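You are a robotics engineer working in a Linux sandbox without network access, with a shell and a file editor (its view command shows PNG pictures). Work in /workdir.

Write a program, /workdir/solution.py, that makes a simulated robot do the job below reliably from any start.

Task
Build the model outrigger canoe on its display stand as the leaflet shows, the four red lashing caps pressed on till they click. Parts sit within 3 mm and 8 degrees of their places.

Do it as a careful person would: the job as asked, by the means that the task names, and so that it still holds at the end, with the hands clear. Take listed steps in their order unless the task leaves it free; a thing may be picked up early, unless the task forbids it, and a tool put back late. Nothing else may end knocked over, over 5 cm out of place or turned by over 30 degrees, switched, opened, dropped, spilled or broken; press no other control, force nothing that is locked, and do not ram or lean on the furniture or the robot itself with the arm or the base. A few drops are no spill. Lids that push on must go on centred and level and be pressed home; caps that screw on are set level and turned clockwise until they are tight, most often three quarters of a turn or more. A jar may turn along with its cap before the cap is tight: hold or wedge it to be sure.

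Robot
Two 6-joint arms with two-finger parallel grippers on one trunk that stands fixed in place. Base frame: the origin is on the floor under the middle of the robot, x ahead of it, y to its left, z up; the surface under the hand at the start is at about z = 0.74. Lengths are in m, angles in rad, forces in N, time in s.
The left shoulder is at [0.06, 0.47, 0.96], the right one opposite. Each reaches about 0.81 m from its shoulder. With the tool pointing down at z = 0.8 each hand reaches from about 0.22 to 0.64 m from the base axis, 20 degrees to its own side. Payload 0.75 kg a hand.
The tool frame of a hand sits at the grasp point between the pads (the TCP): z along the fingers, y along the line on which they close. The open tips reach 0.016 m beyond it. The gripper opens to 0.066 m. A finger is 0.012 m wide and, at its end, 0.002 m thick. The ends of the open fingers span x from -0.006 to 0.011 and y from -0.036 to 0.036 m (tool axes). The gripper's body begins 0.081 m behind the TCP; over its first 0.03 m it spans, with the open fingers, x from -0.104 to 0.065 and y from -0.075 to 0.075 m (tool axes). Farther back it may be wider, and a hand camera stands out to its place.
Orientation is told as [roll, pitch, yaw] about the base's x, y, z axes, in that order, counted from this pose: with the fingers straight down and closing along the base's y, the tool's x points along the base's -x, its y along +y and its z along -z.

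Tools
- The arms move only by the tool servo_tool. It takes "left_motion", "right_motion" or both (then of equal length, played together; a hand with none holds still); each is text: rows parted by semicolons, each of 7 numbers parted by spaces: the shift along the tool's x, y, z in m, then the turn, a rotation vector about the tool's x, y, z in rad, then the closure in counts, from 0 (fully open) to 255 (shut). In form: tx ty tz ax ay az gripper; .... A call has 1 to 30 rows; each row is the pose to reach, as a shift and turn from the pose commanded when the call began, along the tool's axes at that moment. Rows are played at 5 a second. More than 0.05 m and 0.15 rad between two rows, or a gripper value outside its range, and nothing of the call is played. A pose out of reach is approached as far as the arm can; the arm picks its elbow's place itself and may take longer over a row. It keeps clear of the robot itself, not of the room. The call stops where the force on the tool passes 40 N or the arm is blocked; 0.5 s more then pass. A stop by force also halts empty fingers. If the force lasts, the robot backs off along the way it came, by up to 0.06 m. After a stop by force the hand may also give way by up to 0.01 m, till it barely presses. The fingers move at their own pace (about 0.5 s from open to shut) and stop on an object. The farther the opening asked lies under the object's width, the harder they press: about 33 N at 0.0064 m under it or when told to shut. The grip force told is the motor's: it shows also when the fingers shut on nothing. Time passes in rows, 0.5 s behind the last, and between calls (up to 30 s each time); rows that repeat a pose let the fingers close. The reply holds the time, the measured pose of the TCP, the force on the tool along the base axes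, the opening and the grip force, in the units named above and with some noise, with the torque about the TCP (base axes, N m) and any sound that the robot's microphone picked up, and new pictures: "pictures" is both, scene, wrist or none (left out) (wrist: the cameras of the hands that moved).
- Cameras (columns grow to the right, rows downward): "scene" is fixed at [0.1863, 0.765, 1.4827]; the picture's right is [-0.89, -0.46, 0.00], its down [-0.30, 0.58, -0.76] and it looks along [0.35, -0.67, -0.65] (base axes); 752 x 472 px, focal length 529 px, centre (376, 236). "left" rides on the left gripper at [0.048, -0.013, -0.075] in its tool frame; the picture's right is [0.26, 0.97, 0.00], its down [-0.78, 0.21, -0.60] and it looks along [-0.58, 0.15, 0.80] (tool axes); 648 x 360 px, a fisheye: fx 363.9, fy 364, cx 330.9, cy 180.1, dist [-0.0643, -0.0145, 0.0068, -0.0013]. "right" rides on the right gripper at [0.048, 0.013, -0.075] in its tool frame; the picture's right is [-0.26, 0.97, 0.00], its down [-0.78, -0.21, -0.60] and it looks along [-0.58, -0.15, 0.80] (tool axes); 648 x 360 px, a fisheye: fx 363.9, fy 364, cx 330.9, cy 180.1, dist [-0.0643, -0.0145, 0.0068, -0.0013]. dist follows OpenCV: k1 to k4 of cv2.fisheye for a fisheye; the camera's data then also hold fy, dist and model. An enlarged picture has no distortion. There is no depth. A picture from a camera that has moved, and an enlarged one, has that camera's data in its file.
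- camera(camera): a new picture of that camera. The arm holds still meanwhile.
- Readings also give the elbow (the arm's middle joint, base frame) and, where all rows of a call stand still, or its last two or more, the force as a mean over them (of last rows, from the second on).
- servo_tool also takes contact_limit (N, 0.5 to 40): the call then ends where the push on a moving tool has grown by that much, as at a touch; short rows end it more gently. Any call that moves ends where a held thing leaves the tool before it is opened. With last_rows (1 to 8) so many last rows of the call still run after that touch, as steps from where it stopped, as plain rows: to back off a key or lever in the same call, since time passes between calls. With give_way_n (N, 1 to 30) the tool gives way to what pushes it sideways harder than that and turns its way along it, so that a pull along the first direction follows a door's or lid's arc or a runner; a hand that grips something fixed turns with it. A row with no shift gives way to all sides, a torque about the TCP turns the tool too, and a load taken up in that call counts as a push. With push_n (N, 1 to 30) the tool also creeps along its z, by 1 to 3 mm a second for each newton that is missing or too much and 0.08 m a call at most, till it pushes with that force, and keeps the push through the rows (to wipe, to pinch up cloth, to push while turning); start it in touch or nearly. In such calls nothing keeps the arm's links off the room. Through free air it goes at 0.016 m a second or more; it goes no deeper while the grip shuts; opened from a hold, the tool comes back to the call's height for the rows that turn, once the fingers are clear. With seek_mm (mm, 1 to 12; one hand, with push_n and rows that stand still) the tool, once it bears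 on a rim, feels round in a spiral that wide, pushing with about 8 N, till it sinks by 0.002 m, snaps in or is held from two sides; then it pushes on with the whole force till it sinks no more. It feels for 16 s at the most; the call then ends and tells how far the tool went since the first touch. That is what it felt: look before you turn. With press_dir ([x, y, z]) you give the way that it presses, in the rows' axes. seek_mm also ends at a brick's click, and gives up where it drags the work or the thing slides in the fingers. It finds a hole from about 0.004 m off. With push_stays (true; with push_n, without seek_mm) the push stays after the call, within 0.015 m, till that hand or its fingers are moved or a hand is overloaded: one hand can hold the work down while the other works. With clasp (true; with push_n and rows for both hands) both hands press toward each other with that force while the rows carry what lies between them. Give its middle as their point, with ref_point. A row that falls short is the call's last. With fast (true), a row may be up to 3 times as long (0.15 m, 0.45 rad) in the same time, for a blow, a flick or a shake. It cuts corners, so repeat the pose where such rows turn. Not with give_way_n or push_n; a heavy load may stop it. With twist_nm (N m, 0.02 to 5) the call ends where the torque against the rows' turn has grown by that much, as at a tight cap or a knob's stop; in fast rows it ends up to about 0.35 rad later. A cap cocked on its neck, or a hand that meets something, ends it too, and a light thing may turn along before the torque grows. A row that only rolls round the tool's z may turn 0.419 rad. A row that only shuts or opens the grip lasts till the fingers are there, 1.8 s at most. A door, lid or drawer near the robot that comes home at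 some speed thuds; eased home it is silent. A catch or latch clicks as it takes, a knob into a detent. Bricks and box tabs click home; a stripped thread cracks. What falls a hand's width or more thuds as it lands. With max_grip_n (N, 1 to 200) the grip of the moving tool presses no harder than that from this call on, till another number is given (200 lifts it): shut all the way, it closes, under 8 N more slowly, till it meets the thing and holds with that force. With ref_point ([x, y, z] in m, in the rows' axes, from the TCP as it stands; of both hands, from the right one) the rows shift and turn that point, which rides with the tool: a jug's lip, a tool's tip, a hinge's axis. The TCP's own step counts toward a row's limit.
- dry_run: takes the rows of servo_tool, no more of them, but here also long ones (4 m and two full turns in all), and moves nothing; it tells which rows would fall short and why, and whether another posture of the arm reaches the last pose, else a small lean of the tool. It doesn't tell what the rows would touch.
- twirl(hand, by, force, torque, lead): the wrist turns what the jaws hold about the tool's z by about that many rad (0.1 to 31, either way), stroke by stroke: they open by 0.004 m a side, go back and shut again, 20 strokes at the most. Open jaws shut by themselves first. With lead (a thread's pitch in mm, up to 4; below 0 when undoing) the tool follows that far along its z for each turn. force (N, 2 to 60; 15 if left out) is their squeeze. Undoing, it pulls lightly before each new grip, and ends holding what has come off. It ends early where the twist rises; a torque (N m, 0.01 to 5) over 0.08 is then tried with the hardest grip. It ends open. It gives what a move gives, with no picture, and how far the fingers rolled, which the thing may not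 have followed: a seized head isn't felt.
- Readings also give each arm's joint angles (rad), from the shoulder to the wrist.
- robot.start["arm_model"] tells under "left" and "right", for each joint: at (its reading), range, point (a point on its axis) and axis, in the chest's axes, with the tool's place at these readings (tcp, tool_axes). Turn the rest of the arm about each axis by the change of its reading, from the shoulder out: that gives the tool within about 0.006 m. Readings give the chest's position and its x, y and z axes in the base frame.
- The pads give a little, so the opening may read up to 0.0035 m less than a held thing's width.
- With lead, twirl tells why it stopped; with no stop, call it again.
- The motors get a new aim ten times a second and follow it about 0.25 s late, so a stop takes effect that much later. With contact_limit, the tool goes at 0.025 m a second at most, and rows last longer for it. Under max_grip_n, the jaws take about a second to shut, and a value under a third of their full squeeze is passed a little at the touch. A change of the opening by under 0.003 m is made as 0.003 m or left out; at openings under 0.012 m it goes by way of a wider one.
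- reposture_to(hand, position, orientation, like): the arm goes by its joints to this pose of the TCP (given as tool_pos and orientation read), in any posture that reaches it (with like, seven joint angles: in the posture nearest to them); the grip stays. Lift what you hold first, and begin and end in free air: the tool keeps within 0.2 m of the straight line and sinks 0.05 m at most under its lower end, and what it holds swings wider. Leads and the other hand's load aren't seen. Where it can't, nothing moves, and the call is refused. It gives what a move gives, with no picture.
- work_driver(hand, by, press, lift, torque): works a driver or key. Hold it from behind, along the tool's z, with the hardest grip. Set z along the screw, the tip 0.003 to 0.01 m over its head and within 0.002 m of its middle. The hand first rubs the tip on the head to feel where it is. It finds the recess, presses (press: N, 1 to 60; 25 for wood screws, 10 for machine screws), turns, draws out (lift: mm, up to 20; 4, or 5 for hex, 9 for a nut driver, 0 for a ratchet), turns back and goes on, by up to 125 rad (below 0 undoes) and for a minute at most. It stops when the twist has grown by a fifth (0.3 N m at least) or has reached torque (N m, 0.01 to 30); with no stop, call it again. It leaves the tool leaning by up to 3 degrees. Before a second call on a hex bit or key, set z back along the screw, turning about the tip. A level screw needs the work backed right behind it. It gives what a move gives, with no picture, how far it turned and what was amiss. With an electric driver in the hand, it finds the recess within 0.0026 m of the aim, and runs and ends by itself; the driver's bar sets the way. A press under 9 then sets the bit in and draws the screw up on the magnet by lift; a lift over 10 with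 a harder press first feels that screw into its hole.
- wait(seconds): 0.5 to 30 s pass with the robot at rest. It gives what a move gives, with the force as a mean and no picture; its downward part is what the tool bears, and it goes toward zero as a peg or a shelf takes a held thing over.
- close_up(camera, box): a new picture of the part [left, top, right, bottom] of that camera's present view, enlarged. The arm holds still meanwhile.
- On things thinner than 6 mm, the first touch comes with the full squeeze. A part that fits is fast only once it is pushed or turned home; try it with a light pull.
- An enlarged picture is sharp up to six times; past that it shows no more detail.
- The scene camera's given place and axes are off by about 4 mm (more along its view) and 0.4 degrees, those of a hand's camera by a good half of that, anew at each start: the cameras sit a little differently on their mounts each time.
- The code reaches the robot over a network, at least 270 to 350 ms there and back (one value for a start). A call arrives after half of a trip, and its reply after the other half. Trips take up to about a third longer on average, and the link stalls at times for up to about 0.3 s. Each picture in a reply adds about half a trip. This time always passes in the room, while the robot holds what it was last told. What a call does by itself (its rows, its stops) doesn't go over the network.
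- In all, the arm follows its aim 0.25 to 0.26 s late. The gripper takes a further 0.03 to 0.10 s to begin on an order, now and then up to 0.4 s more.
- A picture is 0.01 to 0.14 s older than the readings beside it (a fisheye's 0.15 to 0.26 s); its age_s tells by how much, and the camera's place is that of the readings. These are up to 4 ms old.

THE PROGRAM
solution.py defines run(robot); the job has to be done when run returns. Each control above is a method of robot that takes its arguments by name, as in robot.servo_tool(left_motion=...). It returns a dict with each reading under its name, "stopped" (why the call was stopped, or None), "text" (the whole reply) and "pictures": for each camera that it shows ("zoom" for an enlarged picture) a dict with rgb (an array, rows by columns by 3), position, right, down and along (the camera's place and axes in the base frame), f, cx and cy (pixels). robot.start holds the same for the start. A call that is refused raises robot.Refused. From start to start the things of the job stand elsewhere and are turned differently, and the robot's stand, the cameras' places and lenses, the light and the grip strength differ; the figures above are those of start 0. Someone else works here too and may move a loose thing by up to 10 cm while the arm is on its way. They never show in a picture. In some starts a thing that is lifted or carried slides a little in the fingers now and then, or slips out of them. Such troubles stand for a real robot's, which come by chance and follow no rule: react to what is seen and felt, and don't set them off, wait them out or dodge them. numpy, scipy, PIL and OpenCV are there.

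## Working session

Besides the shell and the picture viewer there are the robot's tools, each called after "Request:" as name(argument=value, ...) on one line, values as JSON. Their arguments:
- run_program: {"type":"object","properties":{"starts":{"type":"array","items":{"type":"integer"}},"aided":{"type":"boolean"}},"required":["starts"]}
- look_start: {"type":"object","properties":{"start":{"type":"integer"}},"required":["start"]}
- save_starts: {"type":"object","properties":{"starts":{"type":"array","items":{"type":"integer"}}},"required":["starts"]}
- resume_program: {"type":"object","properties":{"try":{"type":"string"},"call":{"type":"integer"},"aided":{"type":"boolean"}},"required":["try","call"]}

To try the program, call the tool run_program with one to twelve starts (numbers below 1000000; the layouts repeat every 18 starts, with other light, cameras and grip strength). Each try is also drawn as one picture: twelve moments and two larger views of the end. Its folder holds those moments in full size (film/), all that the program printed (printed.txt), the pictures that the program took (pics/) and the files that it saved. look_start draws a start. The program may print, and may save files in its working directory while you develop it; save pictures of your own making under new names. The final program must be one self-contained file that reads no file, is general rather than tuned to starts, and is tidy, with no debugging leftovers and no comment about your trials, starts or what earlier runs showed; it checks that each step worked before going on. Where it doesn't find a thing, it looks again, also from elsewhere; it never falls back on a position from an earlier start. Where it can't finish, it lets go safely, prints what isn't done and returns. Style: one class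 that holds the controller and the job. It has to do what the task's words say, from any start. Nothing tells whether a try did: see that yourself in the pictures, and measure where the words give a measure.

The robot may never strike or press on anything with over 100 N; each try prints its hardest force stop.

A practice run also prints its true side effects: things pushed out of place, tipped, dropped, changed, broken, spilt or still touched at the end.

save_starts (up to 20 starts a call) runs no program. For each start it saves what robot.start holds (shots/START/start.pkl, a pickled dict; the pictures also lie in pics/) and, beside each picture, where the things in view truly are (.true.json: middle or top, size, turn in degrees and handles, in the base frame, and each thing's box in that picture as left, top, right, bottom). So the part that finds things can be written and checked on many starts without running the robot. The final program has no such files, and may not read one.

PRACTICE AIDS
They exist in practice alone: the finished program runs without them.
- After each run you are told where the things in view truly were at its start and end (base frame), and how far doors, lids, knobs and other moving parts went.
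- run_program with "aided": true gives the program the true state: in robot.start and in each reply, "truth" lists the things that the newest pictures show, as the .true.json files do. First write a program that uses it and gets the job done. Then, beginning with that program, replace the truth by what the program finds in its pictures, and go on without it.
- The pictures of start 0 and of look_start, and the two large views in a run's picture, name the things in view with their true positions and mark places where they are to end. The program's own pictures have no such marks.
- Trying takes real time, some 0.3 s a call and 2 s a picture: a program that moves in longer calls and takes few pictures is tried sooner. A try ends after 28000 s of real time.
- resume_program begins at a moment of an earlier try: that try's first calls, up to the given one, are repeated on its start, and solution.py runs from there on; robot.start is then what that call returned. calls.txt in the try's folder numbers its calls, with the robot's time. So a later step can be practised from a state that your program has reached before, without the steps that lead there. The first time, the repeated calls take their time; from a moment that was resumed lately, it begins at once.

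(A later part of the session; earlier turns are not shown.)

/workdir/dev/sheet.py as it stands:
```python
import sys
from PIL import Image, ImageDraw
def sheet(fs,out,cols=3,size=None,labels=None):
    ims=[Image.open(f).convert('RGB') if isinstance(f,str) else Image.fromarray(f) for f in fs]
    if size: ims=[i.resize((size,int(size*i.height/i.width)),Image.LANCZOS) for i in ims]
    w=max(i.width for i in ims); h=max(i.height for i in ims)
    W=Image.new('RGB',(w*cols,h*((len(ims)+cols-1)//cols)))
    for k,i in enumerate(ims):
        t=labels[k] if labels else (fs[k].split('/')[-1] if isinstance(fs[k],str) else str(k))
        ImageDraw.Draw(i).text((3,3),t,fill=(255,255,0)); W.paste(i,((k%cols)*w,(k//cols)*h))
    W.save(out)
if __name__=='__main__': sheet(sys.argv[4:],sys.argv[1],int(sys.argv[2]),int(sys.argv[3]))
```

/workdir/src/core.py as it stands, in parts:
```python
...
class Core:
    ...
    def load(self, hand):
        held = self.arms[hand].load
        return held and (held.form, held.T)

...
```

```bash
cd /workdir; P=runs/049_start71/pics; python dev/sheet.py v/a.png 4 400 $P/10{30,31,33,46,47,48,49,52,53,54,55,58,59,60,61,65}_zoom.png; for n in 1030 1031 1033 1046 1047 1048 1049 1052 1053 1054 1055 1058 1059 1060 1061 1065; do python -c "
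import json;d=json.load(open('$P/${n}_zoom.json'));print($n,{k:(v if not isinstance(v,list) else [round(x,3) for x in v]) for k,v in d.items() if k in ('position','along','f','age_s')})"; done
```

```text
1030 {'position': [0.242, 0.102, 1.161], 'along': [-0.033, -0.942, -0.335], 'f': 308.4, 'age_s': 0.236}
1031 {'position': [0.355, -0.205, 1.037], 'along': [-0.454, 0.813, -0.364], 'f': 308.6, 'age_s': 0.182}
1033 {'position': [0.246, 0.091, 1.132], 'along': [-0.011, -0.955, -0.298], 'f': 450.8, 'age_s': 0.234}
1046 {'position': [0.471, 0.133, 1.107], 'along': [-0.128, 0.42, -0.898], 'f': 275.2, 'age_s': 0.236}
1047 {'position': [0.498, -0.121, 0.902], 'along': [-0.103, 0.994, -0.032], 'f': 369.6, 'age_s': 0.173}
1048 {'position': [0.471, 0.133, 1.107], 'along': [-0.128, 0.419, -0.899], 'f': 2145.6, 'age_s': 0.251}
1049 {'position': [0.498, -0.121, 0.902], 'along': [-0.103, 0.994, -0.031], 'f': 1928.7, 'age_s': 0.168}
1052 {'position': [0.469, 0.13, 1.109], 'along': [-0.118, 0.444, -0.888], 'f': 275.2, 'age_s': 0.235}
1053 {'position': [0.258, -0.004, 0.925], 'along': [0.814, 0.554, -0.177], 'f': 360.0, 'age_s': 0.161}
1054 {'position': [0.469, 0.13, 1.11], 'along': [-0.118, 0.444, -0.888], 'f': 1749.6, 'age_s': 0.238}
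1055 {'position': [0.258, -0.005, 0.925], 'along': [0.813, 0.554, -0.177], 'f': 1760.2, 'age_s': 0.156}
1058 {'position': [0.468, 0.138, 1.11], 'along': [-0.136, 0.366, -0.921], 'f': 275.2, 'age_s': 0.238}
1059 {'position': [0.241, 0.067, 1.003], 'along': [0.861, 0.227, -0.455], 'f': 350.3, 'age_s': 0.175}
1060 {'position': [0.468, 0.138, 1.111], 'along': [-0.136, 0.366, -0.921], 'f': 2155.1, 'age_s': 0.229}
1061 {'position': [0.241, 0.068, 1.003], 'along': [0.861, 0.227, -0.455], 'f': 2072.0, 'age_s': 0.176}
1065 {'position': [0.468, 0.136, 1.095], 'along': [-0.131, 0.37, -0.92], 'f': 2255.7, 'age_s': 0.218}
```

View /workdir/v/a.png

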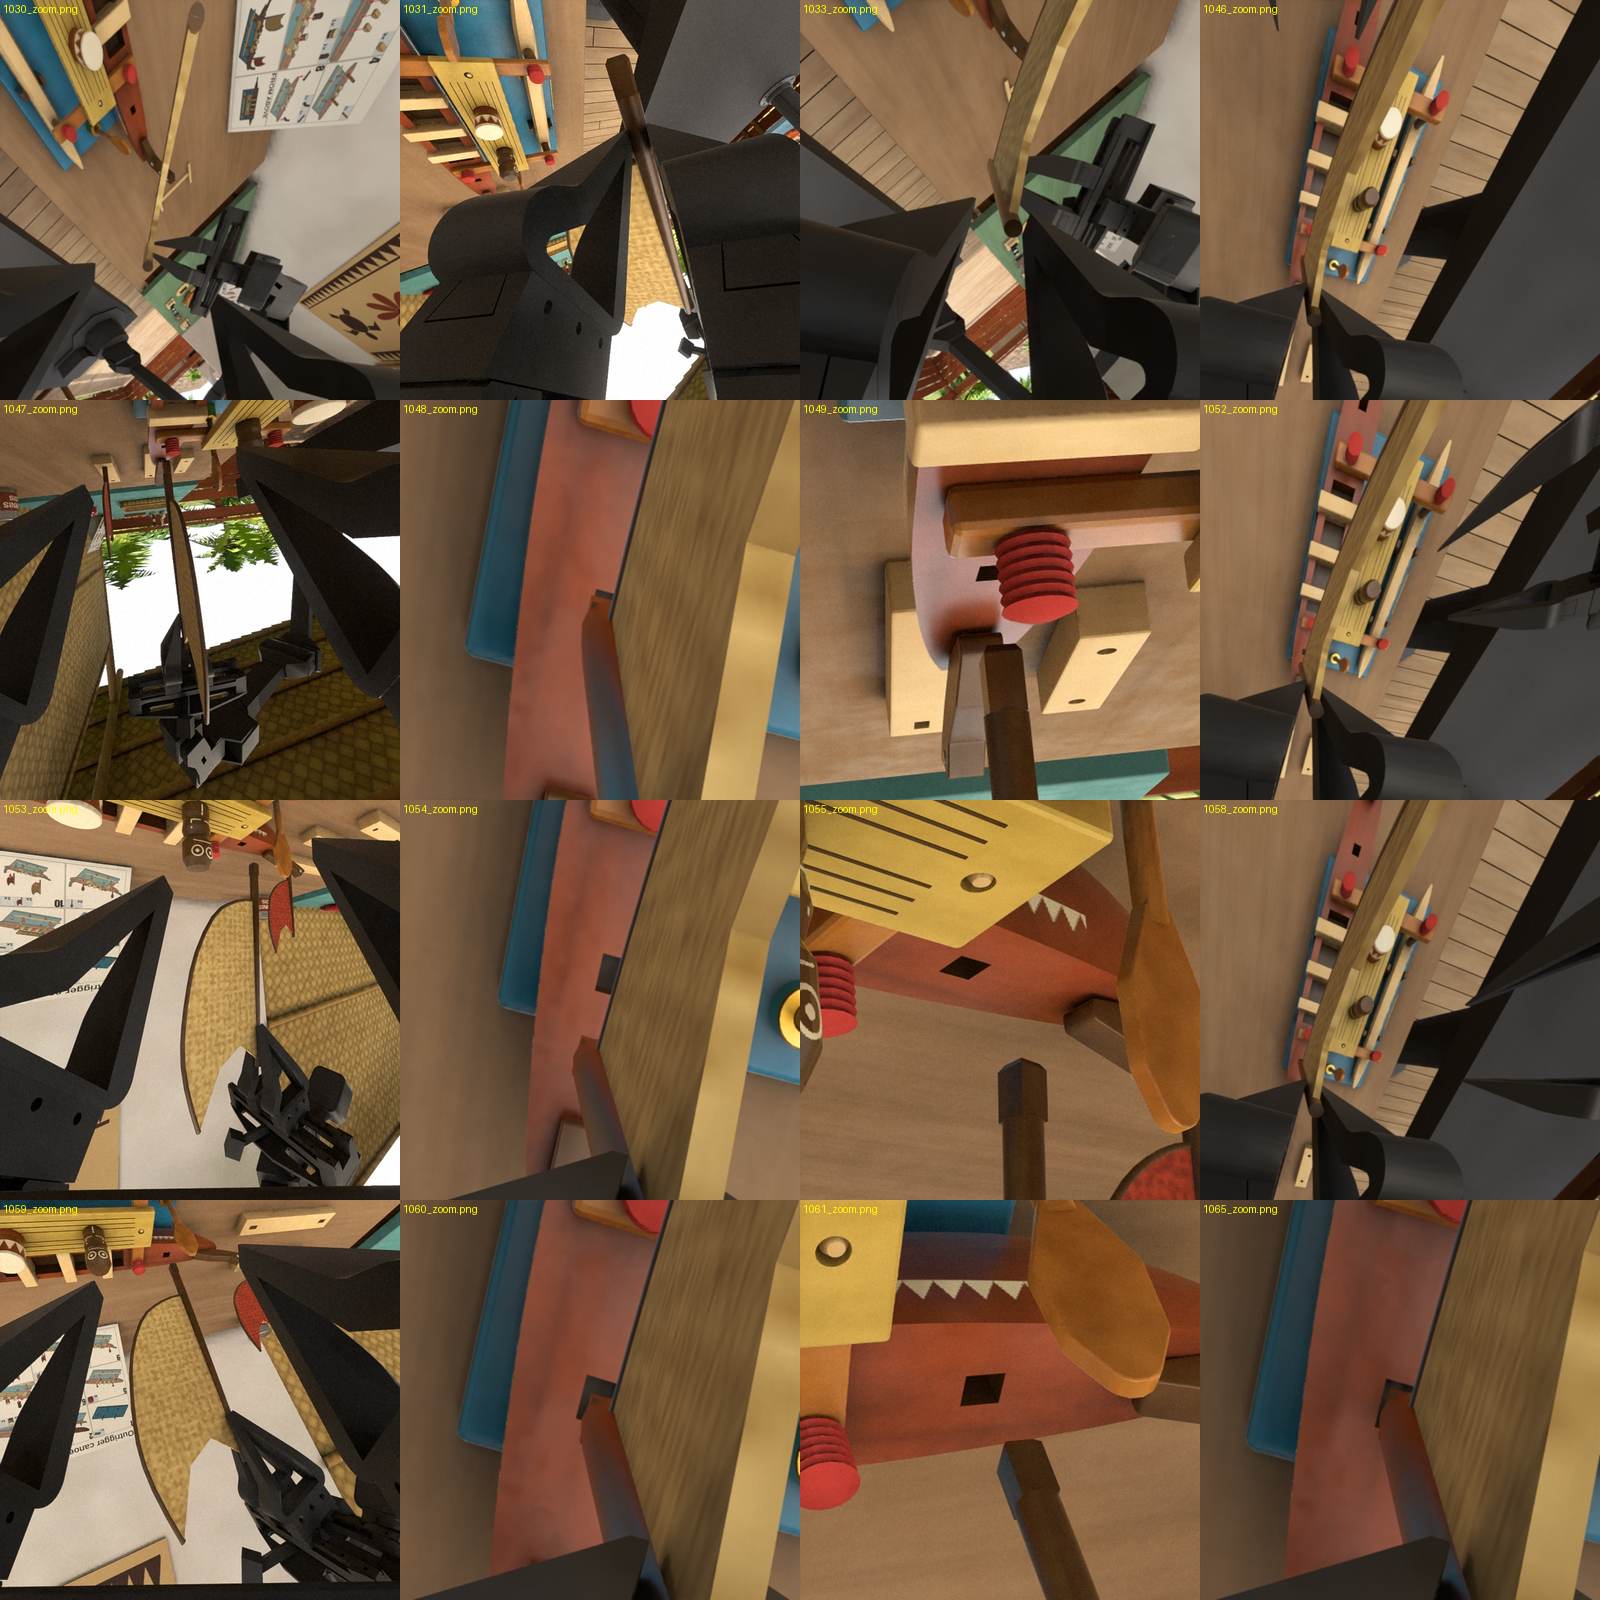

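```bash
cd /workdir; python - <<'E'
import os,re
for r in ['049_start71']:
    calls=[l.split() for l in open(f'runs/{r}/calls.txt') if l[0].isdigit()]
    cu=[(int(c[0]),float(c[1])) for c in calls if c[3] in('close_up',)]
    pics=sorted(int(f.split('_')[0]) for f in os.listdir(f'runs/{r}/pics') if f.endswith('zoom.png'))
    print(len(cu),len(pics))
    print([(c,t,p) for (c,t),p in zip(cu,pics) if 1770<t<1960])
E
head -3 runs/049_start71/calls.txt
```

```text
617 617
[(1008, 1777.3, 1075), (1009, 1778.1, 1076), (1011, 1780.9, 1078), (1012, 1781.7, 1079), (1014, 1783.9, 1081), (1015, 1784.7, 1082), (1017, 1786.4, 1084), (1018, 1787.3, 1085), (1019, 1788.0, 1086), (1020, 1788.8, 1087), (1023, 1793.3, 1090), (1024, 1793.8, 1091), (1025, 1795.0, 1092), (1026, 1795.8, 1093), (1028, 1802.1, 1095), (1030, 1804.4, 1097), (1040, 1832.8, 1107), (1041, 1833.3, 1108), (1044, 1846.4, 1111), (1045, 1847.2, 1112), (1052, 1878.2, 1120), (1053, 1878.7, 1121), (1055, 1882.6, 1123), (1056, 1883.3, 1124), (1061, 1905.9, 1129), (1062, 1906.4, 1130), (1066, 1916.8, 1134), (1070, 1931.3, 1138), (1071, 1932.3, 1139), (1073, 1939.0, 1141), (1074, 1940.1, 1142), (1077, 1949.7, 1145), (1078, 1950.8, 1146), (1080, 1957.7, 1148), (1081, 1958.8, 1149)]
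1 1.4 s reposture_to
2 2.9 s servo_tool
3 3.9 s reposture_to
```

```bash
cd /workdir; P=runs/049_start71/pics; python dev/sheet.py v/a.png 4 400 $P/{1095,1097,1107,1108,1111,1112,1120,1121,1123,1124,1129,1130,1134,1138,1139,1141}_zoom.png; for n in 1095 1097 1107 1108 1111 1112 1120 1121 1123 1124 1129 1130 1134 1138 1139 1141; do python -c "
import json;d=json.load(open('$P/${n}_zoom.json'));print($n,{k:(v if not isinstance(v,list) else [round(x,3) for x in v]) for k,v in d.items() if k in ('position','along','f','age_s')})"; done
```

```text
1095 {'position': [0.572, 0.44, 0.925], 'along': [-0.158, -0.327, -0.932], 'f': 303.9, 'age_s': 0.251}
1097 {'position': [0.57, 0.419, 0.908], 'along': [-0.162, -0.325, -0.932], 'f': 440.0, 'age_s': 0.247}
1107 {'position': [0.507, -0.066, 1.062], 'along': [-0.762, 0.019, -0.647], 'f': 348.5, 'age_s': 0.171}
1108 {'position': [0.437, 0.02, 0.99], 'along': [-0.733, 0.059, -0.678], 'f': 286.9, 'age_s': 0.225}
1111 {'position': [0.481, -0.035, 0.964], 'along': [-0.88, -0.214, -0.424], 'f': 237.8, 'age_s': 0.175}
1112 {'position': [0.481, -0.035, 0.964], 'along': [-0.88, -0.214, -0.424], 'f': 237.9, 'age_s': 0.158}
1120 {'position': [0.223, -0.03, 1.145], 'along': [0.448, 0.079, -0.891], 'f': 317.4, 'age_s': 0.179}
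1121 {'position': [0.27, 0.045, 1.089], 'along': [0.518, 0.043, -0.854], 'f': 285.9, 'age_s': 0.243}
1123 {'position': [0.248, -0.009, 1.138], 'along': [0.39, 0.068, -0.918], 'f': 424.7, 'age_s': 0.176}
1124 {'position': [0.248, -0.009, 1.138], 'along': [0.39, 0.068, -0.918], 'f': 317.5, 'age_s': 0.163}
1129 {'position': [0.29, -0.137, 1.032], 'along': [0.022, 0.742, -0.67], 'f': 325.1, 'age_s': 0.176}
1130 {'position': [0.28, -0.033, 1.018], 'along': [0.169, 0.706, -0.688], 'f': 313.3, 'age_s': 0.24}
1134 {'position': [0.237, 0.84, 1.432], 'along': [0.267, -0.72, -0.641], 'f': 825.7, 'age_s': 0.034}
1138 {'position': [0.35, 0.379, 1.011], 'along': [0.871, 0.251, -0.422], 'f': 425.1, 'age_s': 0.246}
1139 {'position': [0.237, 0.84, 1.432], 'along': [0.267, -0.72, -0.641], 'f': 2044.2, 'age_s': 0.033}
1141 {'position': [0.312, 0.072, 1.023], 'along': [0.03, -0.022, -0.999], 'f': 425.1, 'age_s': 0.243}
```

```bash
cd /workdir; sed -n 1,250p src/fit.py
```

```text
from seek import *

SUBSETS = [list(joints) for count in range(6) for joints in itertools.combinations((0, 2, 3, 4, 5), count)]
# While the shoulder goes down, the elbow is aimed a little the same way, so that their friction does not add up to a force stop.
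ELBOW_ALONG = np.eye(6)[2] * 0.5e-3
# A push of this many newtons or more is given as a short shove, since the robot stops it if it lasts.
FIRM = 26
PUSHES = (6, 9, 12, 15, 18, 21, 24, 28, 32, 37, 42, 48)


class Fit(Seek):
    # -------------------------------------------------------------- fitting a part

    def rel(self, step):
        d = untwist(inverse(self.goal(step)) @ self.pose(step.thing))
        return np.r_[d[:3] * 1e3, np.degrees(d[3:])].round(1)

    def misses(self, step):
        """How far each of a part's joints is from being home."""
        return apply(inverse(self.goal(step)) @ self.pose(step.thing), step.points) - step.points

    def height(self, step):
        return self.misses(step)[:, 2].max()

    def above(self, step, height):
        """The tool's pose that has the held part this high over its place."""
        return self.goal(step) @ frame(p=Z * height) @ inverse(step.thing.T)

    def watch(self, step, hand, across=()):
        """Brings the other hand's camera to see the joints from another side; gives the way it then looks."""
        other, T = OTHER[hand], self.above(step, 0)
        skin = step.thing.form.skin[cKDTree(step.points).query(step.thing.form.skin)[0] < 0.014]
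        points = np.concatenate([*[apply(shifted(self.goal(step), Z * (step.depth + z)), step.points) for z in (0, 0.003, 0.006, 0.01)],
                                 apply(self.pose(step.thing), thinned(skin, 8 * len(step.points)))])
        busy = np.concatenate([self.arm_cloud(hand, self.solve(hand, shifted(T, Z * z)), 0.03, self.load(hand)) for z in (0, 0.05)])
        own = unit(points.mean(0) - (T @ self.arms[hand].camera.T)[:3, 3])
        self.peer(other, points, (0.2, 0.36), busy=busy, across=[own, *across], without=[step.thing])
        return unit(points.mean(0) - self.pose(self.arms[other].camera)[:3, 3])

    def unseen(self, step, hand):
        return self.arms[hand].load is step.thing and self.blind(step, hand, step.thing.T, self.opening(hand))

    def inspect(self, step, hand):
        """Fits a part and those that hold it to both hands' pictures; gives the scores, a row for each picture."""
        things = [step.thing, *{id(host): host.thing for host in step.hosts}.values()]
        fingers = self.fingers(self.arms[hand]) if self.arms[hand].load else []
        points = np.concatenate([apply(self.pose(step.thing), step.points), apply(shifted(self.goal(step), Z * step.depth), step.points)])
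        scores = np.full((2, len(things)), np.nan)
        for row, side, first in zip(scores, (hand, OTHER[hand]), (int(self.unseen(step, hand)), 0)):
            row[first:] = self.look(self.arms[side].camera, things[first:] + fingers, points, 0.035)[:len(things) - first]
        self.note("  insp", *scores.round(2), "rel", self.rel(step))
        return scores

    def make_sure(self, step, hand, thorough=False):
        """Inspects a part, after a search in pictures of the whole of it if that is asked for or the inspection leaves a doubt."""
        if not thorough:
            scores = self.inspect(step, hand)
            if not (scores[:, 0] < FAIR).any():
                return scores
        whole = self.regain(step.thing, [self.arms[side].camera for side in (hand, OTHER[hand])])
        if thorough or whole.any():
            scores = self.inspect(step, hand)
        scores[:, 0] = np.where(whole > GOOD, whole, scores[:, 0])
        return scores

    def stir(self, step, shift, turn):
        """Allows for the stand and the parts that hold this one having been nudged."""
        self.loosen(self.the("stand"), [0.7 * shift, 0.7 * shift, 0], [0, 0, 0.7 * turn])
        for host in step.hosts:
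            self.loosen(host.thing, np.array([0.7, 0.7, 0.3]) * shift, np.array([0.3, 0.3, 0.7]) * turn)

    def hover_turn(self, step, hand):
        """Chooses which way round a symmetric part goes in."""
        thing, points, width = step.thing, self.cloud(), self.arms[hand].grasp.width
        turns = KINDS[thing.kind].turns
        tools = self.goal(step) @ turns @ inverse(thing.T)
        costs = self.awkwardness(hand, tools, width, step.depth + 0.02) + [min(9, self.tightness(hand, T, width, points)) for T in tools]
        if costs.min() >= 9 and self.clearance(hand, self.solve(hand, tools[costs.argmin()]), points, width + 4 * MM) < 0 or np.isinf(costs.min()):
            self.set_aside(hand)
            raise Setback("the %s can't go in as it is held" % thing.kind)
        self.rename(thing, inverse(turns[costs.argmin()]))

    def present(self, step, hand, views):
        """Brings the held part over its place, and has the other hand's camera see it there from so many sides."""
        rays, good, shown = [], 0, np.nan
        for _ in range(3 + views):
            if not good:
                self.hover_turn(step, hand)
                self.carry(hand, shifted(self.goal(step), Z * (step.depth + 0.02)))
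                self.loosen_grip(hand)
                self.stir(step, 0.4, 0.002)
            rays = [*[0.6 * ray for ray in rays], self.watch(step, hand, rays)]
            scores = self.make_sure(step, hand, not good and step.thing.form.radius > LONG)
            if (scores[:, 1:] < POOR).all():
                self.stir(step, 5, 0.03)
                scores = self.make_sure(step, hand)
            if (scores[:, 1:] < POOR).all():
                self.doubt(step.hosts)
                self.lose(self.the("stand"), "the stand is not where it was")
            good = good + 1 if scores[1, 0] > FAIR and not (scores < POOR).any() and angle(self.tool(hand), self.above(step, 0)) < 0.15 else 0
            shown = np.fmax(shown, np.fmax(*scores[:, 1:]))
            if good == views:
                return
        if (shown < POOR).any():
            self.doubt(step.hosts)
            raise Setback("what is to hold the %s is not in its place" % step.kind)
        if not (scores[:, 0] > FAIR).any():
            self.set_aside(hand)
            raise Setback("the %s can't be made out in the hand" % step.kind)

    @staticmethod
    def doubt(steps):
        """Marks parts that have been put in place as needing another look."""
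        for step in steps:
            step.suspect |= step.done and step.kind != "stand"

    def to_go(self, hand, T, point):
        """The twist (at a point of the tool, base axes) that takes the tool to T, and its change per joint."""
        W = self.tool(hand)
        miss = np.r_[apply(T, point) - apply(W, point), untwist(T @ inverse(W))[3:]]
        return miss, adjoint(shifted(W, -apply(W, point))) @ jacobian(hand, self.joints(hand))

    def trim(self, hand, T, point, tilt, spin):
        """Turns as few joints as will do, till a dip by the shoulder alone would take a point of the tool to where it is at T."""
        weights = 1 / np.array([0.5 * MM, 0.5 * MM, 1, tilt, tilt, spin])
        for _ in range(7):
            miss, J = self.to_go(hand, T, point)
            dip = J[:, 1] / J[2, 1]
            miss, J = (miss - dip * miss[2]) * weights, (J - np.outer(dip, J[2])) * weights[:, None]
            ways = np.zeros((len(SUBSETS), 6))
            for way, joints in zip(ways[1:], SUBSETS[1:]):
                way[joints] = np.linalg.lstsq(J[:, joints], miss, rcond=None)[0]
            costs = ((miss - ways @ J.T) ** 2).sum(1) + 0.35 * (ways != 0) @ ((J * JITTER) ** 2).sum(0) + ((ways / 0.06) ** 2).sum(1)
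            if norm(miss) < 1.1 or costs.argmin() == 0:
                break
            self.inch(hand, ways[costs.argmin()])
            if self.to_go(hand, T, point)[0][2] > -1.7 * MM:
                self.slide(hand, shifted(T, Z * 0.0055), 0.05)
        self.note("  trimmed", _, miss.round(1), round(self.to_go(hand, T, point)[0][2] * -1e3, 1))

    def dip(self, hand, T, point):
        arm, q, (miss, J) = self.arms[hand], self.joints(hand), self.to_go(hand, T, point)
        way = np.eye(6)[1] * miss[2] / J[2, 1]
        self.send(hand, [tool_at(hand, q + way - self.lag(arm, q, np.sign(way) + ELBOW_ALONG))])

    def wiggle(self, step, hand, height, radius):
        T, centre = self.above(step, height), apply(self.pose(step.thing), step.points.mean(0))
        sway = 8 * radius * (len(step.points) > 1)
        path = [frame(rotation(Z * sway * math.sin(2.3 * a)), centre + radius * np.array([math.cos(a), math.sin(a), 0])) @ shifted(T, -centre)
                for a in np.arange(9) * np.pi / 4]
        self.play(hand, [self.solve(hand, W) for W in (*path, T)], 0.05, learn=False)

    def sunk_to(self, step, hand):
        """How high the held part is over its place; beyond the cradles it can tip the boat instead of going in, which only pictures show."""
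        memory = self.remember()
        if step.hosts[0].kind == "hull" and abs(step.T[0, 3]) > 0.1:
            hull = step.hosts[0]
            cradle = self.pose(hull.thing) @ frame(p=hull.points[int(step.T[0, 3] > 0)])
            self.loosen(hull.thing, 0.3, [0.004, 0.025, 0.004], cradle)
            self.loosen(step.thing, 0.3, [0.003, 0.008, 0.003], self.pads(hand))
            self.inspect(step, hand)
        height = self.height(step)
        self.restore(memory)
        return height

    def draw_out(self, step, hand):
        """Lifts the held part out of its joints; if it takes along what holds it, it is put back and let go."""
        start, joints = self.tool(hand), apply(self.goal(step), step.points)
        for lift in np.arange(6 * MM, step.depth + 5 * MM - self.height(step), 6 * MM)[:4 * (step.hosts[0].kind != "stand")]:
            self.slide(hand, shifted(start, Z * lift), 0.04, learn=False)
            memory = self.remember()
            for host, joint in zip(step.hosts, joints):
                self.loosen(host.thing, np.array([0.2, 0.2, 0.6]) * lift / MM, np.array([4, 4, 1]) * lift, frame(p=joint))
            self.inspect(step, hand)
            risen = (apply(self.goal(step), step.points) - joints)[:, 2].max()
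            self.restore(memory)
            self.note("  drawn", round(lift * 1e3), round(risen * 1e3, 1))
            if risen > max(3 * MM, 0.4 * lift):
                self.slide(hand, start, 0.03, learn=False)
                self.release(hand, self.the("stand"))
                raise Setback("the %s is fast in its joints" % step.kind)
        self.slide(hand, shifted(self.tool(hand), Z * max(step.depth + 0.014 - self.height(step), 0)), 0.04, learn=False)

    def lower(self, step, hand, radii):
        """Lowers the held part into its joints, circling with these radii where it sticks on their rims; tells whether it got home."""
        aim = min(step.depth, self.height(step)) - 3.5 * MM
        self.dip(hand, self.above(step, aim), apply(step.thing.T, step.points.mean(0)))
        while True:
            height = self.sunk_to(step, hand)
            self.note("  down", round(aim * 1e3, 1), self.rel(step), round(height * 1e3, 1))
            if height < 1.1 * MM:
                return True
            if height - aim > 2.8 * MM:
                for radius in radii if height > step.depth - 3 * MM else (1, 1.8, 2.6):
                    self.wiggle(step, hand, height - 3 * MM, radius * MM)
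                    aim = self.sunk_to(step, hand)
                    self.note("  wiggle", radius, self.rel(step), round(aim * 1e3, 1))
                    if aim < max(height - 1.7 * MM, 1.1 * MM):
                        break
                else:
                    return height < 2 * MM
                if aim < 1.1 * MM:
                    return True
            if aim < -2.4 * MM:
                return height < 2 * MM
            aim = max(aim - 4 * MM, -2.5 * MM)
            self.slide(hand, self.above(step, aim), 0.03, learn=False)

    def insert(self, step, hand, attempt):
        """Aims the held part at its joints and lowers it; tells whether it is home."""
        grasp, heard, wary = self.arms[hand].grasp, self.clicks, attempt < 2
        for height in (0.009, 0.0045):
            self.slide(hand, self.above(step, step.depth + height), 0.05)
        scores = self.make_sure(step, hand)
        if (scores[:, 0] < POOR).all() or wary and (scores[1] < POOR).any():
            return False
        spin = 0.5 * MM / max(norm(step.points[0] - step.points[-1]) / 2, 0.02)
        self.trim(hand, self.above(step, step.depth - 0.5 * MM), apply(step.thing.T, step.points.mean(0)), 0.015, spin)
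        home = self.lower(step, hand, () if wary and norm(grasp.point - step.points.mean(0)) > 0.035 else (1, 1.8, 2.6)[:attempt + 1])
        self.loosen_grip(hand)
        self.stir(step, 0.4, 0.002)
        scores = self.make_sure(step, hand)
        if wary and self.doubtful(step, scores) and self.height(step) < step.depth - 3 * MM and self.clicks == heard:
            self.watch(step, hand, [0.6 * unit(self.middle(step.thing) - self.pose(self.arms[OTHER[hand]].camera)[:3, 3])])
            self.loosen_grip(hand)
            scores = self.make_sure(step, hand, True)
        if 1.6 * MM < self.height(step) < step.depth - 3 * MM:
            home = self.lower(step, hand, ())
        elif self.height(step) > 1.6 * MM:
            home = False
        step.clicked = self.clicks > heard
        return step.clicked or not (wary and self.doubtful(step, scores)) and (home or self.sunk_to(step, hand) < 0.27 * step.depth)

    def doubtful(self, step, scores):
        return (scores[1, 1:] < POOR).all() or norm(self.misses(step)[:, :2], axis=1).max() > 3.2 * MM

    def fit(self, step, hand):
        """Fits the held part; as long as it doesn't go in, it is lifted and looked at afresh."""
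        arm = self.arms[hand]
        for _ in range(3):
            self.present(step, hand, 1 + (step.attempts > 0 or self.unseen(step, hand)))
            step.attempts += 1
            if self.insert(step, hand, step.attempts - 1):
                return
            self.draw_out(step, hand)
            self.stir(step, 1, 0.004)
            self.covariance[arm.wobble_at, arm.wobble_at] += np.diag(WOBBLE) ** 2
        step.failures.append((hand, inverse(step.thing.T)))
        self.doubt(step.hosts)
        raise Setback("the %s did not go in" % step.kind)
```

View /workdir/v/a.png

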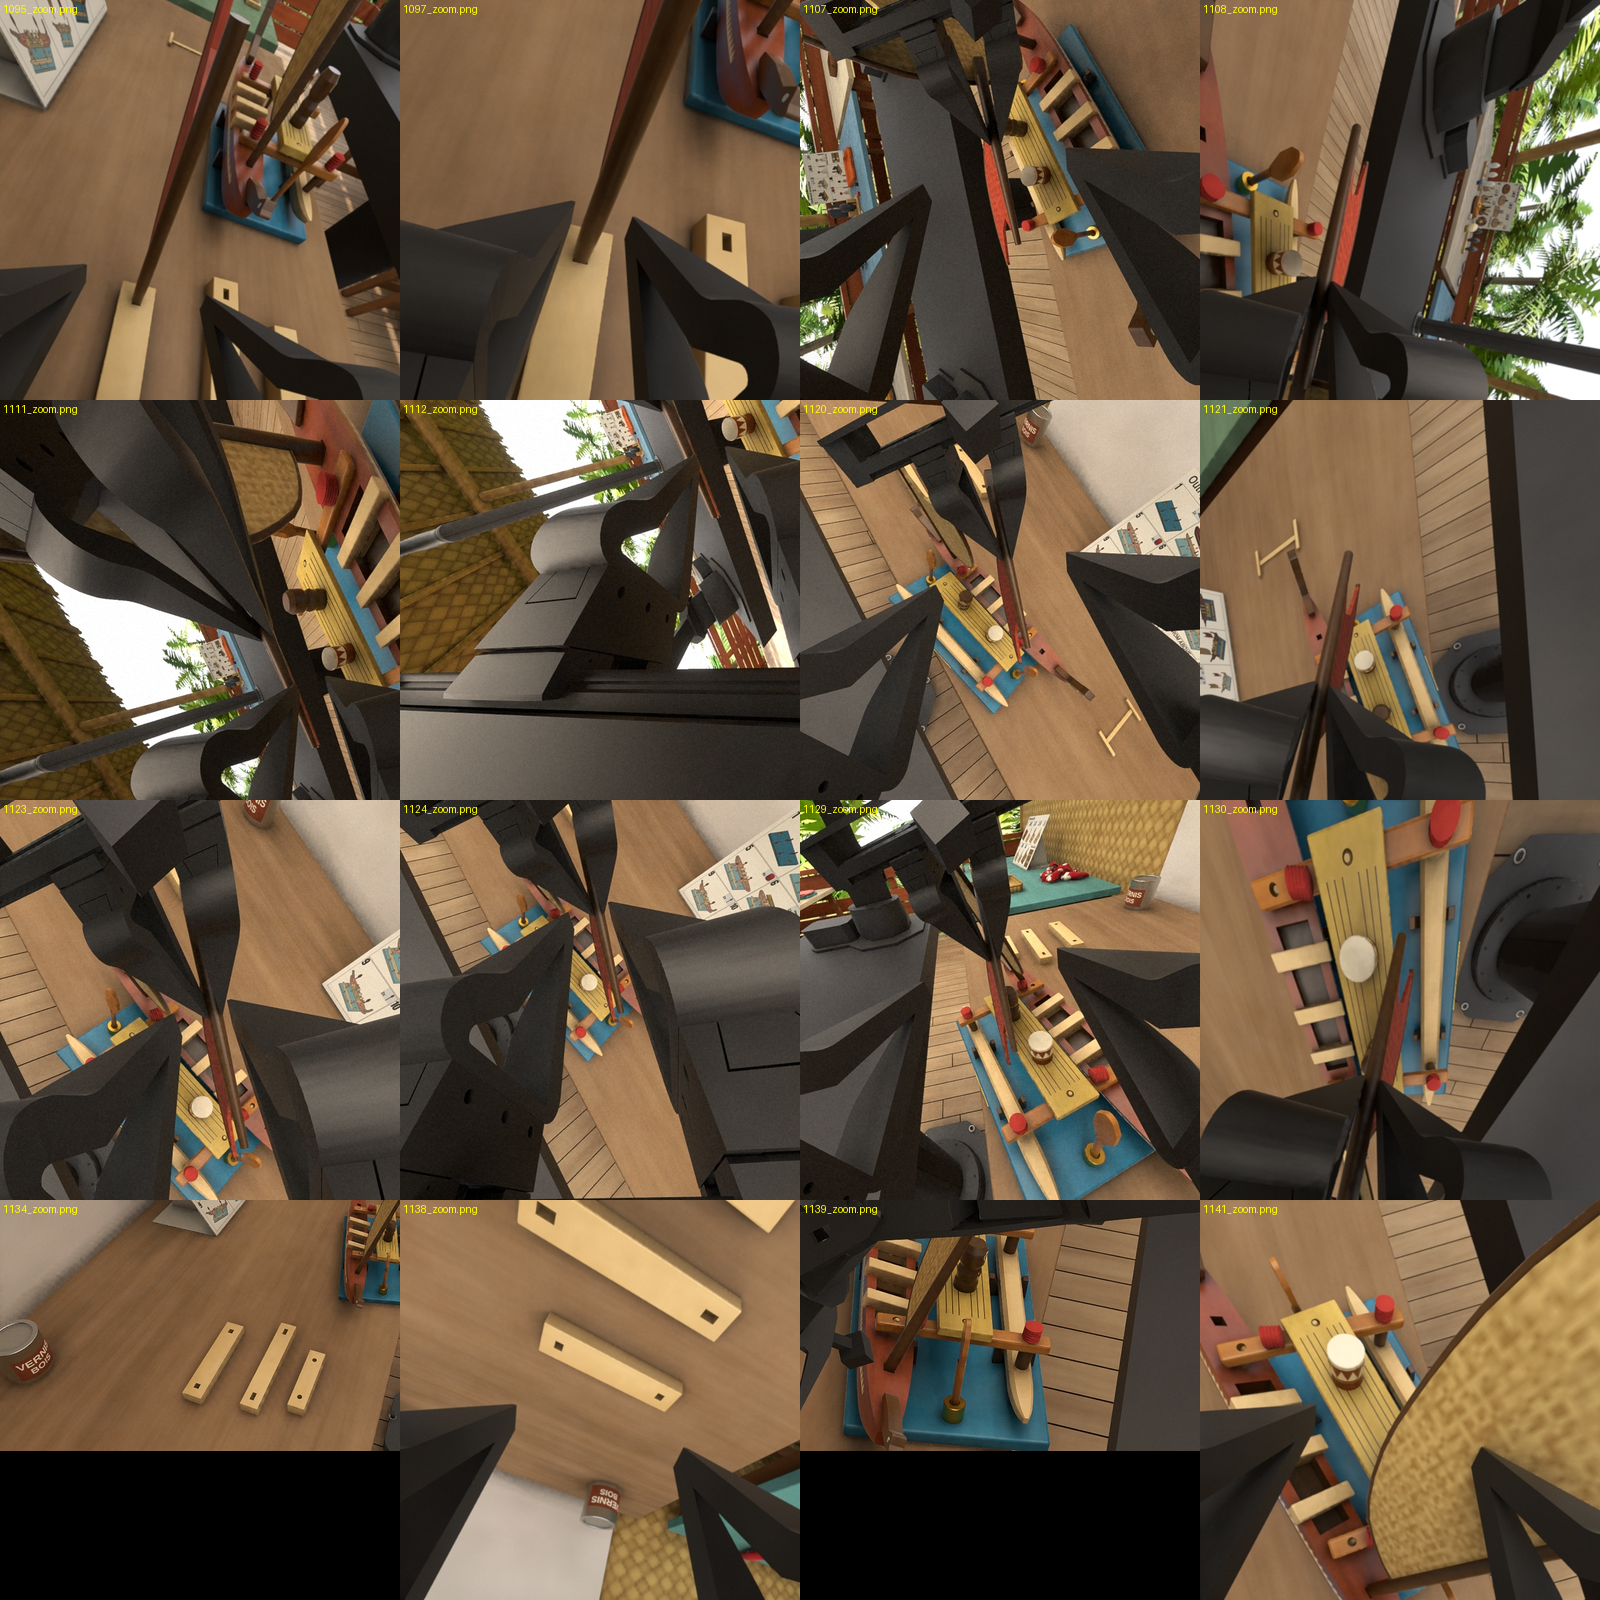

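```bash
cd /workdir; sed -n 225,487p src/core.py
```

```text
                    and norm(np.cross(apply(W, form.centre), way)) < form.radius + 1.5 * thing.form.radius]
            lines.append(outline(view, thing.form, T, near, count))
            lines[-1].T = T
        return lines

    def seen_sensitivity(self, view, things, lines):
        camera = self.sensitivity(view.camera)
        return np.vstack([adjoint(line.T) @ self.sensitivity(thing) - camera for thing, line in zip(things, lines)])

    def align(self, view, things):
        """Lays the things' outlines on the view's edges and updates the filter.

        Gives the share of each thing's outline that is matched, or NaN for one that is out of sight.
        """
        total, size = np.zeros(len(self.covariance)), 6 * len(things)
        blocks = [slice(i, i + 6) for i in range(0, size, 6)]
        for share in (1, 0.08):
            lines = self.outlines(view, things, 150)
            if sum(len(line.points) for line in lines) < 15:
                return np.full(len(things), np.nan)
            J = self.seen_sensitivity(view, things, lines)
            S = J @ self.covariance @ J.T
            motion = np.concatenate([pixel_motion(view, line.points) @ np.eye(size)[block] for line, block in zip(lines, blocks)])
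            change = hunt(view, *[np.concatenate([vars(line)[key] for line in lines]) for key in ("pixels", "normals")], motion, S * share)
            if not change.any():
                break
            step = self.covariance @ J.T @ np.linalg.solve(S + 1e-12 * np.eye(size), change)
            self.nudge(step)
            total += step
        for reach, width in ((9, 4), (5, 2.2), (4, 1.4)):
            lines = self.outlines(view, things)
            J = self.seen_sensitivity(view, things, lines)
            S, change, found = J @ self.covariance @ J.T, np.zeros(size), []
            for thing, line, block in zip(things, lines, blocks):
                A = adjoint(line.T @ frame(p=thing.form.centre))
                doubt = 0.12 if thing.kind else 0.3
                depth = np.r_[apply(line.T, thing.form.centre), 0, 0, 0] * doubt * MM / thing.form.radius
                S[block, block] += A @ spread(doubt, doubt * MM / thing.form.levers) @ A.T + np.outer(depth, depth)
                if len(line.points) > 9:
                    rows = np.einsum("ni,nij->nj", line.normals, pixel_motion(view, line.points))
                    found.append((block, rows, emphasis(line.normals), crossings(view, line.pixels, line.normals, reach), 0.25 * MM * view.f / line.points[:, 2]))
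            for _ in range(3):
                information, pull, scores = np.zeros((size, size)), np.zeros(size), np.full(len(things), np.nan)
                for block, rows, shares, (offsets, strengths), blur in found:
                    offset, trust = nearest_crossing(offsets, strengths, rows @ change[block], np.hypot(width, 0.7 * blur)[:, None])
                    weighted = rows.T * trust / (4 + 4 * blur**2)
                    information[block, block], pull[block] = weighted @ rows, weighted @ offset
                    scores[block.start // 6] = trust @ shares
                gain = np.linalg.inv(np.eye(size) + information @ S)
                weights = gain @ (pull + information @ J @ total)
                change = S @ weights - J @ total
            step = self.covariance @ J.T @ weights - total
            self.nudge(step)
            total += step
        K = self.covariance @ J.T
        self.covariance = self.covariance - K @ gain @ information @ K.T
        self.covariance = (self.covariance + self.covariance.T) / 2
        return scores

    def match(self, view, things):
        """Aligns the things, leaving out those that the view does not bear out; if that is all, the arm may be farther off than thought."""
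        memory, scores, kept, arm = self.remember(), np.full(len(things), np.nan), np.arange(len(things)), view.camera.parent
        while len(kept):
            scores[kept] = self.align(view, [things[i] for i in kept])
            if not (scores[kept] < POOR).any():
                break
            self.restore(memory)
            kept = kept[scores[kept] >= POOR]
        if arm and (scores < FAIR).any() and not (scores > FAIR).any():
            first = self.remember()
            self.restore(memory)
            self.covariance[arm.wobble_at, arm.wobble_at] += np.diag(3 * WOBBLE) ** 2
            again = self.align(view, things)
            if (again > GOOD).any() and not (again < POOR).any():
                return again
            self.restore(first)
        return scores

    # -------------------------------------------------------------- keeping clear

    def rides_on(self, thing, carrier):
        return thing is carrier or getattr(thing, "parent", None) is not None and self.rides_on(thing.parent, carrier)

    def cloud(self, without=()):
        """Points on the leaflet and on all the things that are neither held nor among or upon those in without."""
        return np.concatenate([self.leaflet] + [
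            apply(self.pose(thing), thing.form.skin) for thing in self.things
            if thing.found and not any(self.rides_on(thing, carrier) for carrier in (*without, *self.arms.values()))])

    def arm_cloud(self, hand, q, opening, load=None):
        """Points on an arm and on its load (a shape and its pose in the hand)."""
        frames = self.frames(hand, q)
        return np.concatenate([apply(frames[-1], gripper_points(hand, opening)), apply(frames[2], LIMBS[2].skin[::12]),
                               *([apply(frames[-1] @ load[1], load[0].skin)] if load else [])])

    def load(self, hand):
        held = self.arms[hand].load
        return held and (held.form, held.T)

    def slots(self, name):
        """The poses that a part may have in its rack."""
        rack, apart, height, lean = SLOTS[name]
        return [self.pose(self.the(rack)) @ placed(x, 0, height) @ turn @ frame(rotation(Y * lean))
                for x in (-apart, apart) for turn in KINDS[rack].turns[:2 // len(KINDS[name].turns)] if self.the(rack).found]

    def unknown(self):
        """Where missing things may stand: where they last were, in their racks, or anywhere as long as the rack is missing too."""
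        clouds = []
        for thing in self.things:
            if not thing.found and thing.lingers:
                clouds.append(apply(self.pose(thing), thing.form.skin))
            if not thing.found and not thing.fallen and not thing.step and thing.kind in SLOTS:
                clouds += [apply(W, thing.form.skin) for W in self.slots(thing.kind)] or [CELLS + Z * thing.form.corners[:, 2].max()] * (not self.steps[0].done)
        return clouds

    def obstacles(self, hand):
        other = OTHER[hand]
        return np.concatenate([self.cloud(), *self.unknown(), self.arm_cloud(other, self.joints(other), self.opening(other), self.load(other))])

    def clearance(self, hand, q, points, opening, load=None, furniture=True):
        """The gap between the arm with its load and the points or the furniture."""
        frames = self.frames(hand, q)
        tool = frames[-1]
        local = (points - tool[:3, 3]) @ tool[:3, :3]
        gap = gripper_gap(hand, local, opening)
        if furniture:
            gap = min(gap, tip_height(tool, opening) + 6 * MM - TABLE, headroom(tool, BODY[hand].corners) - 4 * MM)
        elbow, way = frames[2][:3, 3], frames[2][:3, 2]
        high = points[points[:, 2] > min(frames[4][2, 3], elbow[2]) - 0.08] - elbow
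        if len(high):
            gap = min(gap, norm(high - np.clip(high @ way, 0, FOREARM)[:, None] * way, axis=1).min() - 0.038)
        if load:
            form, T = load
            local = apply(inverse(T), local)
            local = local[((local > form.corners.min(0) - 0.03) & (local < form.corners.max(0) + 0.03)).all(1)]
            if len(local):
                gap = min(gap, (form.hull[:, :3] @ local.T + form.hull[:, 3:]).max(0).min())
            if furniture:
                gap = min(gap, headroom(tool @ T, form.corners))
        return gap

    def route(self, hand, goal, opening, brushing):
        """Joint waypoints from where the arm is to the goal, clear of everything or at worst brushing past."""
        start, points, load = self.joints(hand), self.obstacles(hand), self.load(hand)
        ends = [(q, self.clearance(hand, q, points, opening, load)) for q in (start, goal)]
        sweep, known = load[0].radius if load else 0, {}

        def length(a, b):
            return norm((a - b) * [0.6, 0.6, 0.45, 0.25 + sweep, 0.25 + sweep, 0.12 + sweep])

        def free(a, b, margin):
            key = a.tobytes(), b.tobytes(), margin
            if key not in known:
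                path = [a, *legs(a, b)]
                samples = np.concatenate([np.linspace(p, q, int(length(p, q) / 0.015) + 2) for p, q in zip(path, path[1:])])
                known[key] = all(
                    self.clearance(hand, q, points, opening, load) > min(margin, *[gap - 1.5 * MM + 0.1 * length(q, end) for end, gap in ends])
                    for q in self.random.permutation(samples))
            return known[key]

        def exits(q):
            T = self.frames(hand, q)[-1]
            inward = unit((SHOULDER[hand] - T[:3, 3]) * [1, 1, 0])
            ways = [Z * 0.04, -T[:3, 2] * 0.06, Z * 0.1, -T[:3, 2] * 0.13, Z * 0.1 + inward * 0.04, Z * 0.2 + inward * 0.1]
            return [q] + [p for p in (self.solve(hand, shifted(T, way)) for way in ways) if leeway(p) > min(0, leeway(q)) - 0.03]

        scatter = self.random.normal(size=(40, 6)) * [0.3, 0.35, 0.3, 0.2, 0.3, 0.3] * np.linspace(0.4, 1.4, 40)[:, None]
        middles = [[]] + [[q] for q in (start + goal) / 2 + scatter - [0, 0.3, 0, 0, 0, 0] if leeway(q) > 0]
        paths = [[start, a, *middle, b, goal] for a, b, middle in itertools.product(exits(start), exits(goal), middles)]
        paths.sort(key=lambda path: sum(map(length, path, path[1:])) + 0.1 * len(path))
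        for margin in (20 * MM, 8 * MM, 3 * MM, -2 * MM)[:3 + brushing]:
            for path in paths:
                if all(free(a, b, margin) for a, b in zip([path[0], path[-2], *path[1:-2]], [path[1], path[-1], *path[2:-1]])):
                    return [b for a, b in zip(path, path[1:]) if b is not a]
        self.note("ROUTE", start, goal, [gap for _, gap in ends], len(exits(start)), len(exits(goal)))
        raise Setback("no free way for the %s hand" % hand)

    # -------------------------------------------------------------- moving

    def lag(self, arm, q, way):
        """How far the joints stay off their aims after turning this way; a joint that is to rest gets the middle."""
        lag = arm.lag * self.lag_scale(q)
        return lag.mean(0) + (lag[1] - lag[0]) / 2 * np.clip(way / 1.2e-3, -1, 1)

    @staticmethod
    def lag_scale(q):
        scale = np.ones((2, 6))
        scale[0, 1] = max(0.3, (UPPER_ARM[0] * math.cos(q[1]) + UPPER_ARM[2] * math.sin(q[1]) + FOREARM * math.sin(q[1] + q[2])) / 0.5)
        return scale

    def aim(self, hand):
        """The pose that the arm has last been told; at the start and after a stop it is told anew to stay where it is."""
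        arm, q = self.arms[hand], self.joints(hand)
        if arm.aim is None:
            arm.aim, aim = self.read_tool(hand), tool_at(hand, q - self.lag(arm, q, 0 * q))
            with contextlib.suppress(Setback):
                self.reading = self.call("reposture_to", hand=hand, position=aim[:3, 3].tolist(), like=self.reading[hand + "_joint angles"],
                                         orientation=Rotation.from_matrix(aim[:3, :3] @ DOWN).as_euler("xyz").tolist())
                arm.aim = self.read_tool(hand) if self.reading["stopped"] else aim
        return arm.aim

    def send(self, hand, aims, **options):
        """Plays these aims for the tool, one a row; a stop is a setback."""
        arm, rows = self.arms[hand], []
        for aim in aims:
            last = rows[-1] if rows else self.aim(hand)
            count = int(max(norm(aim[:3, 3] - last[:3, 3]) / 0.048, angle(aim, last) / 0.145)) + 1
            rows += [between(last, aim, i / count) for i in range(1, count + 1)]
        for first in range(0, len(rows), 30):
            back, part = inverse(arm.aim), rows[first:first + 30]
            text = "; ".join(" ".join("%.6f" % x for x in untwist(back @ row)) + " %d" % arm.closure for row in part)
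            self.reading = self.call("servo_tool", **{hand + "_motion": text}, **options)
            arm.aim = part[-1]
            if self.reading["stopped"] or any("out of reach" in key for key in self.reading):
                arm.aim = self.arms[OTHER[hand]].aim = None
                raise Setback("the %s hand was stopped: %s" % (hand, self.reading["stopped"] or "out of reach"))
        if norm(self.reading[hand + "_contact_force"]) > OVERLOAD:
            arm.aim = self.arms[OTHER[hand]].aim = None

    def play(self, hand, path, speed=0.2, learn=True, **options):
        """Runs the arm through joint waypoints, aiming ahead of each joint by its lag."""
        arm, start, aims = self.arms[hand], self.joints(hand), []
        path = [q for a, b in zip([start, *path], path) for q in legs(a, b)]
        for a, b in zip([start, *path], path):
            way, stretched = b - a, min(a[2], b[2]) < STRETCHED
            count = int(norm(way * [0.6, 0.5, 0.4, 0.2, 0.2, 0.2]) / (0.2 * speed)) + 1
            way[1:3] += stretched * 0.9e-3 * np.sign(way[1] + way[2])
            aims += [q - self.lag(arm, q, way) for q in np.linspace(a, b, count + 1)[0 if stretched or count > 1 and not aims else 1:]]
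        aims = np.clip(aims, JOINT_RANGE[0] - 0.06, JOINT_RANGE[1] + 0.025)
        self.send(hand, [tool_at(hand, q) for q in aims], **options)
        if learn and norm((self.tool(hand) - self.frames(hand, path[-1])[-1])[:3, 3]) > 0.014:
            self.note("ASTRAY", hand, (self.tool(hand) - self.frames(hand, path[-1])[-1])[:3, 3])
            arm.aim = None
        elif learn and len(path) == 1:
            way = path[-1] - start
            self.learn(arm, aims[-1], way * ((np.abs(way) > 5e-3) & (np.abs(way) < 0.15)), 0.15)

    def learn(self, arm, aim, way, gain):
        """Updates the lag of the joints that have just turned toward their aims."""
        q = self.joints(arm.hand)
        behind = (q - aim) / self.lag_scale(q)
        for joint in np.nonzero(way)[0]:
            at = int(way[joint] > 0), joint
            arm.lag[at] += gain * np.clip(behind[at] - arm.lag[at], -0.009, 0.009)
        arm.lag = np.clip(arm.lag, LAG - np.ptp(LAG, axis=0) / 2 - 0.004, LAG + np.ptp(LAG, axis=0) / 2 + 0.004)

    def inch(self, hand, way, gain=0.3):
        """Turns some joints a little, and leaves all aims where friction holds the joints best."""
        arm, q = self.arms[hand], self.joints(hand)
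        aim = q + way - self.lag(arm, q, np.sign(way))
        self.send(hand, [tool_at(hand, p) for p in (aim, aim, q + way - self.lag(arm, q, 0 * way))])
        self.learn(arm, aim, way, gain)

    def slide(self, hand, T, speed=0.06, **options):
        """Moves the tool to T on a straight line."""
        start = self.tool(hand)
        count = int(max(norm(T[:3, 3] - start[:3, 3]) / 0.035, angle(T, start) / 0.2)) + 1
        self.play(hand, [self.solve(hand, between(start, T, i / count)) for i in range(1, count + 1)], speed, **options)

    def grip(self, hand, opening, **options):
        arm = self.arms[hand]
        arm.closure = int(np.interp(opening, *CLOSURES))
        self.send(hand, [self.aim(hand)] * 2, **options)
```

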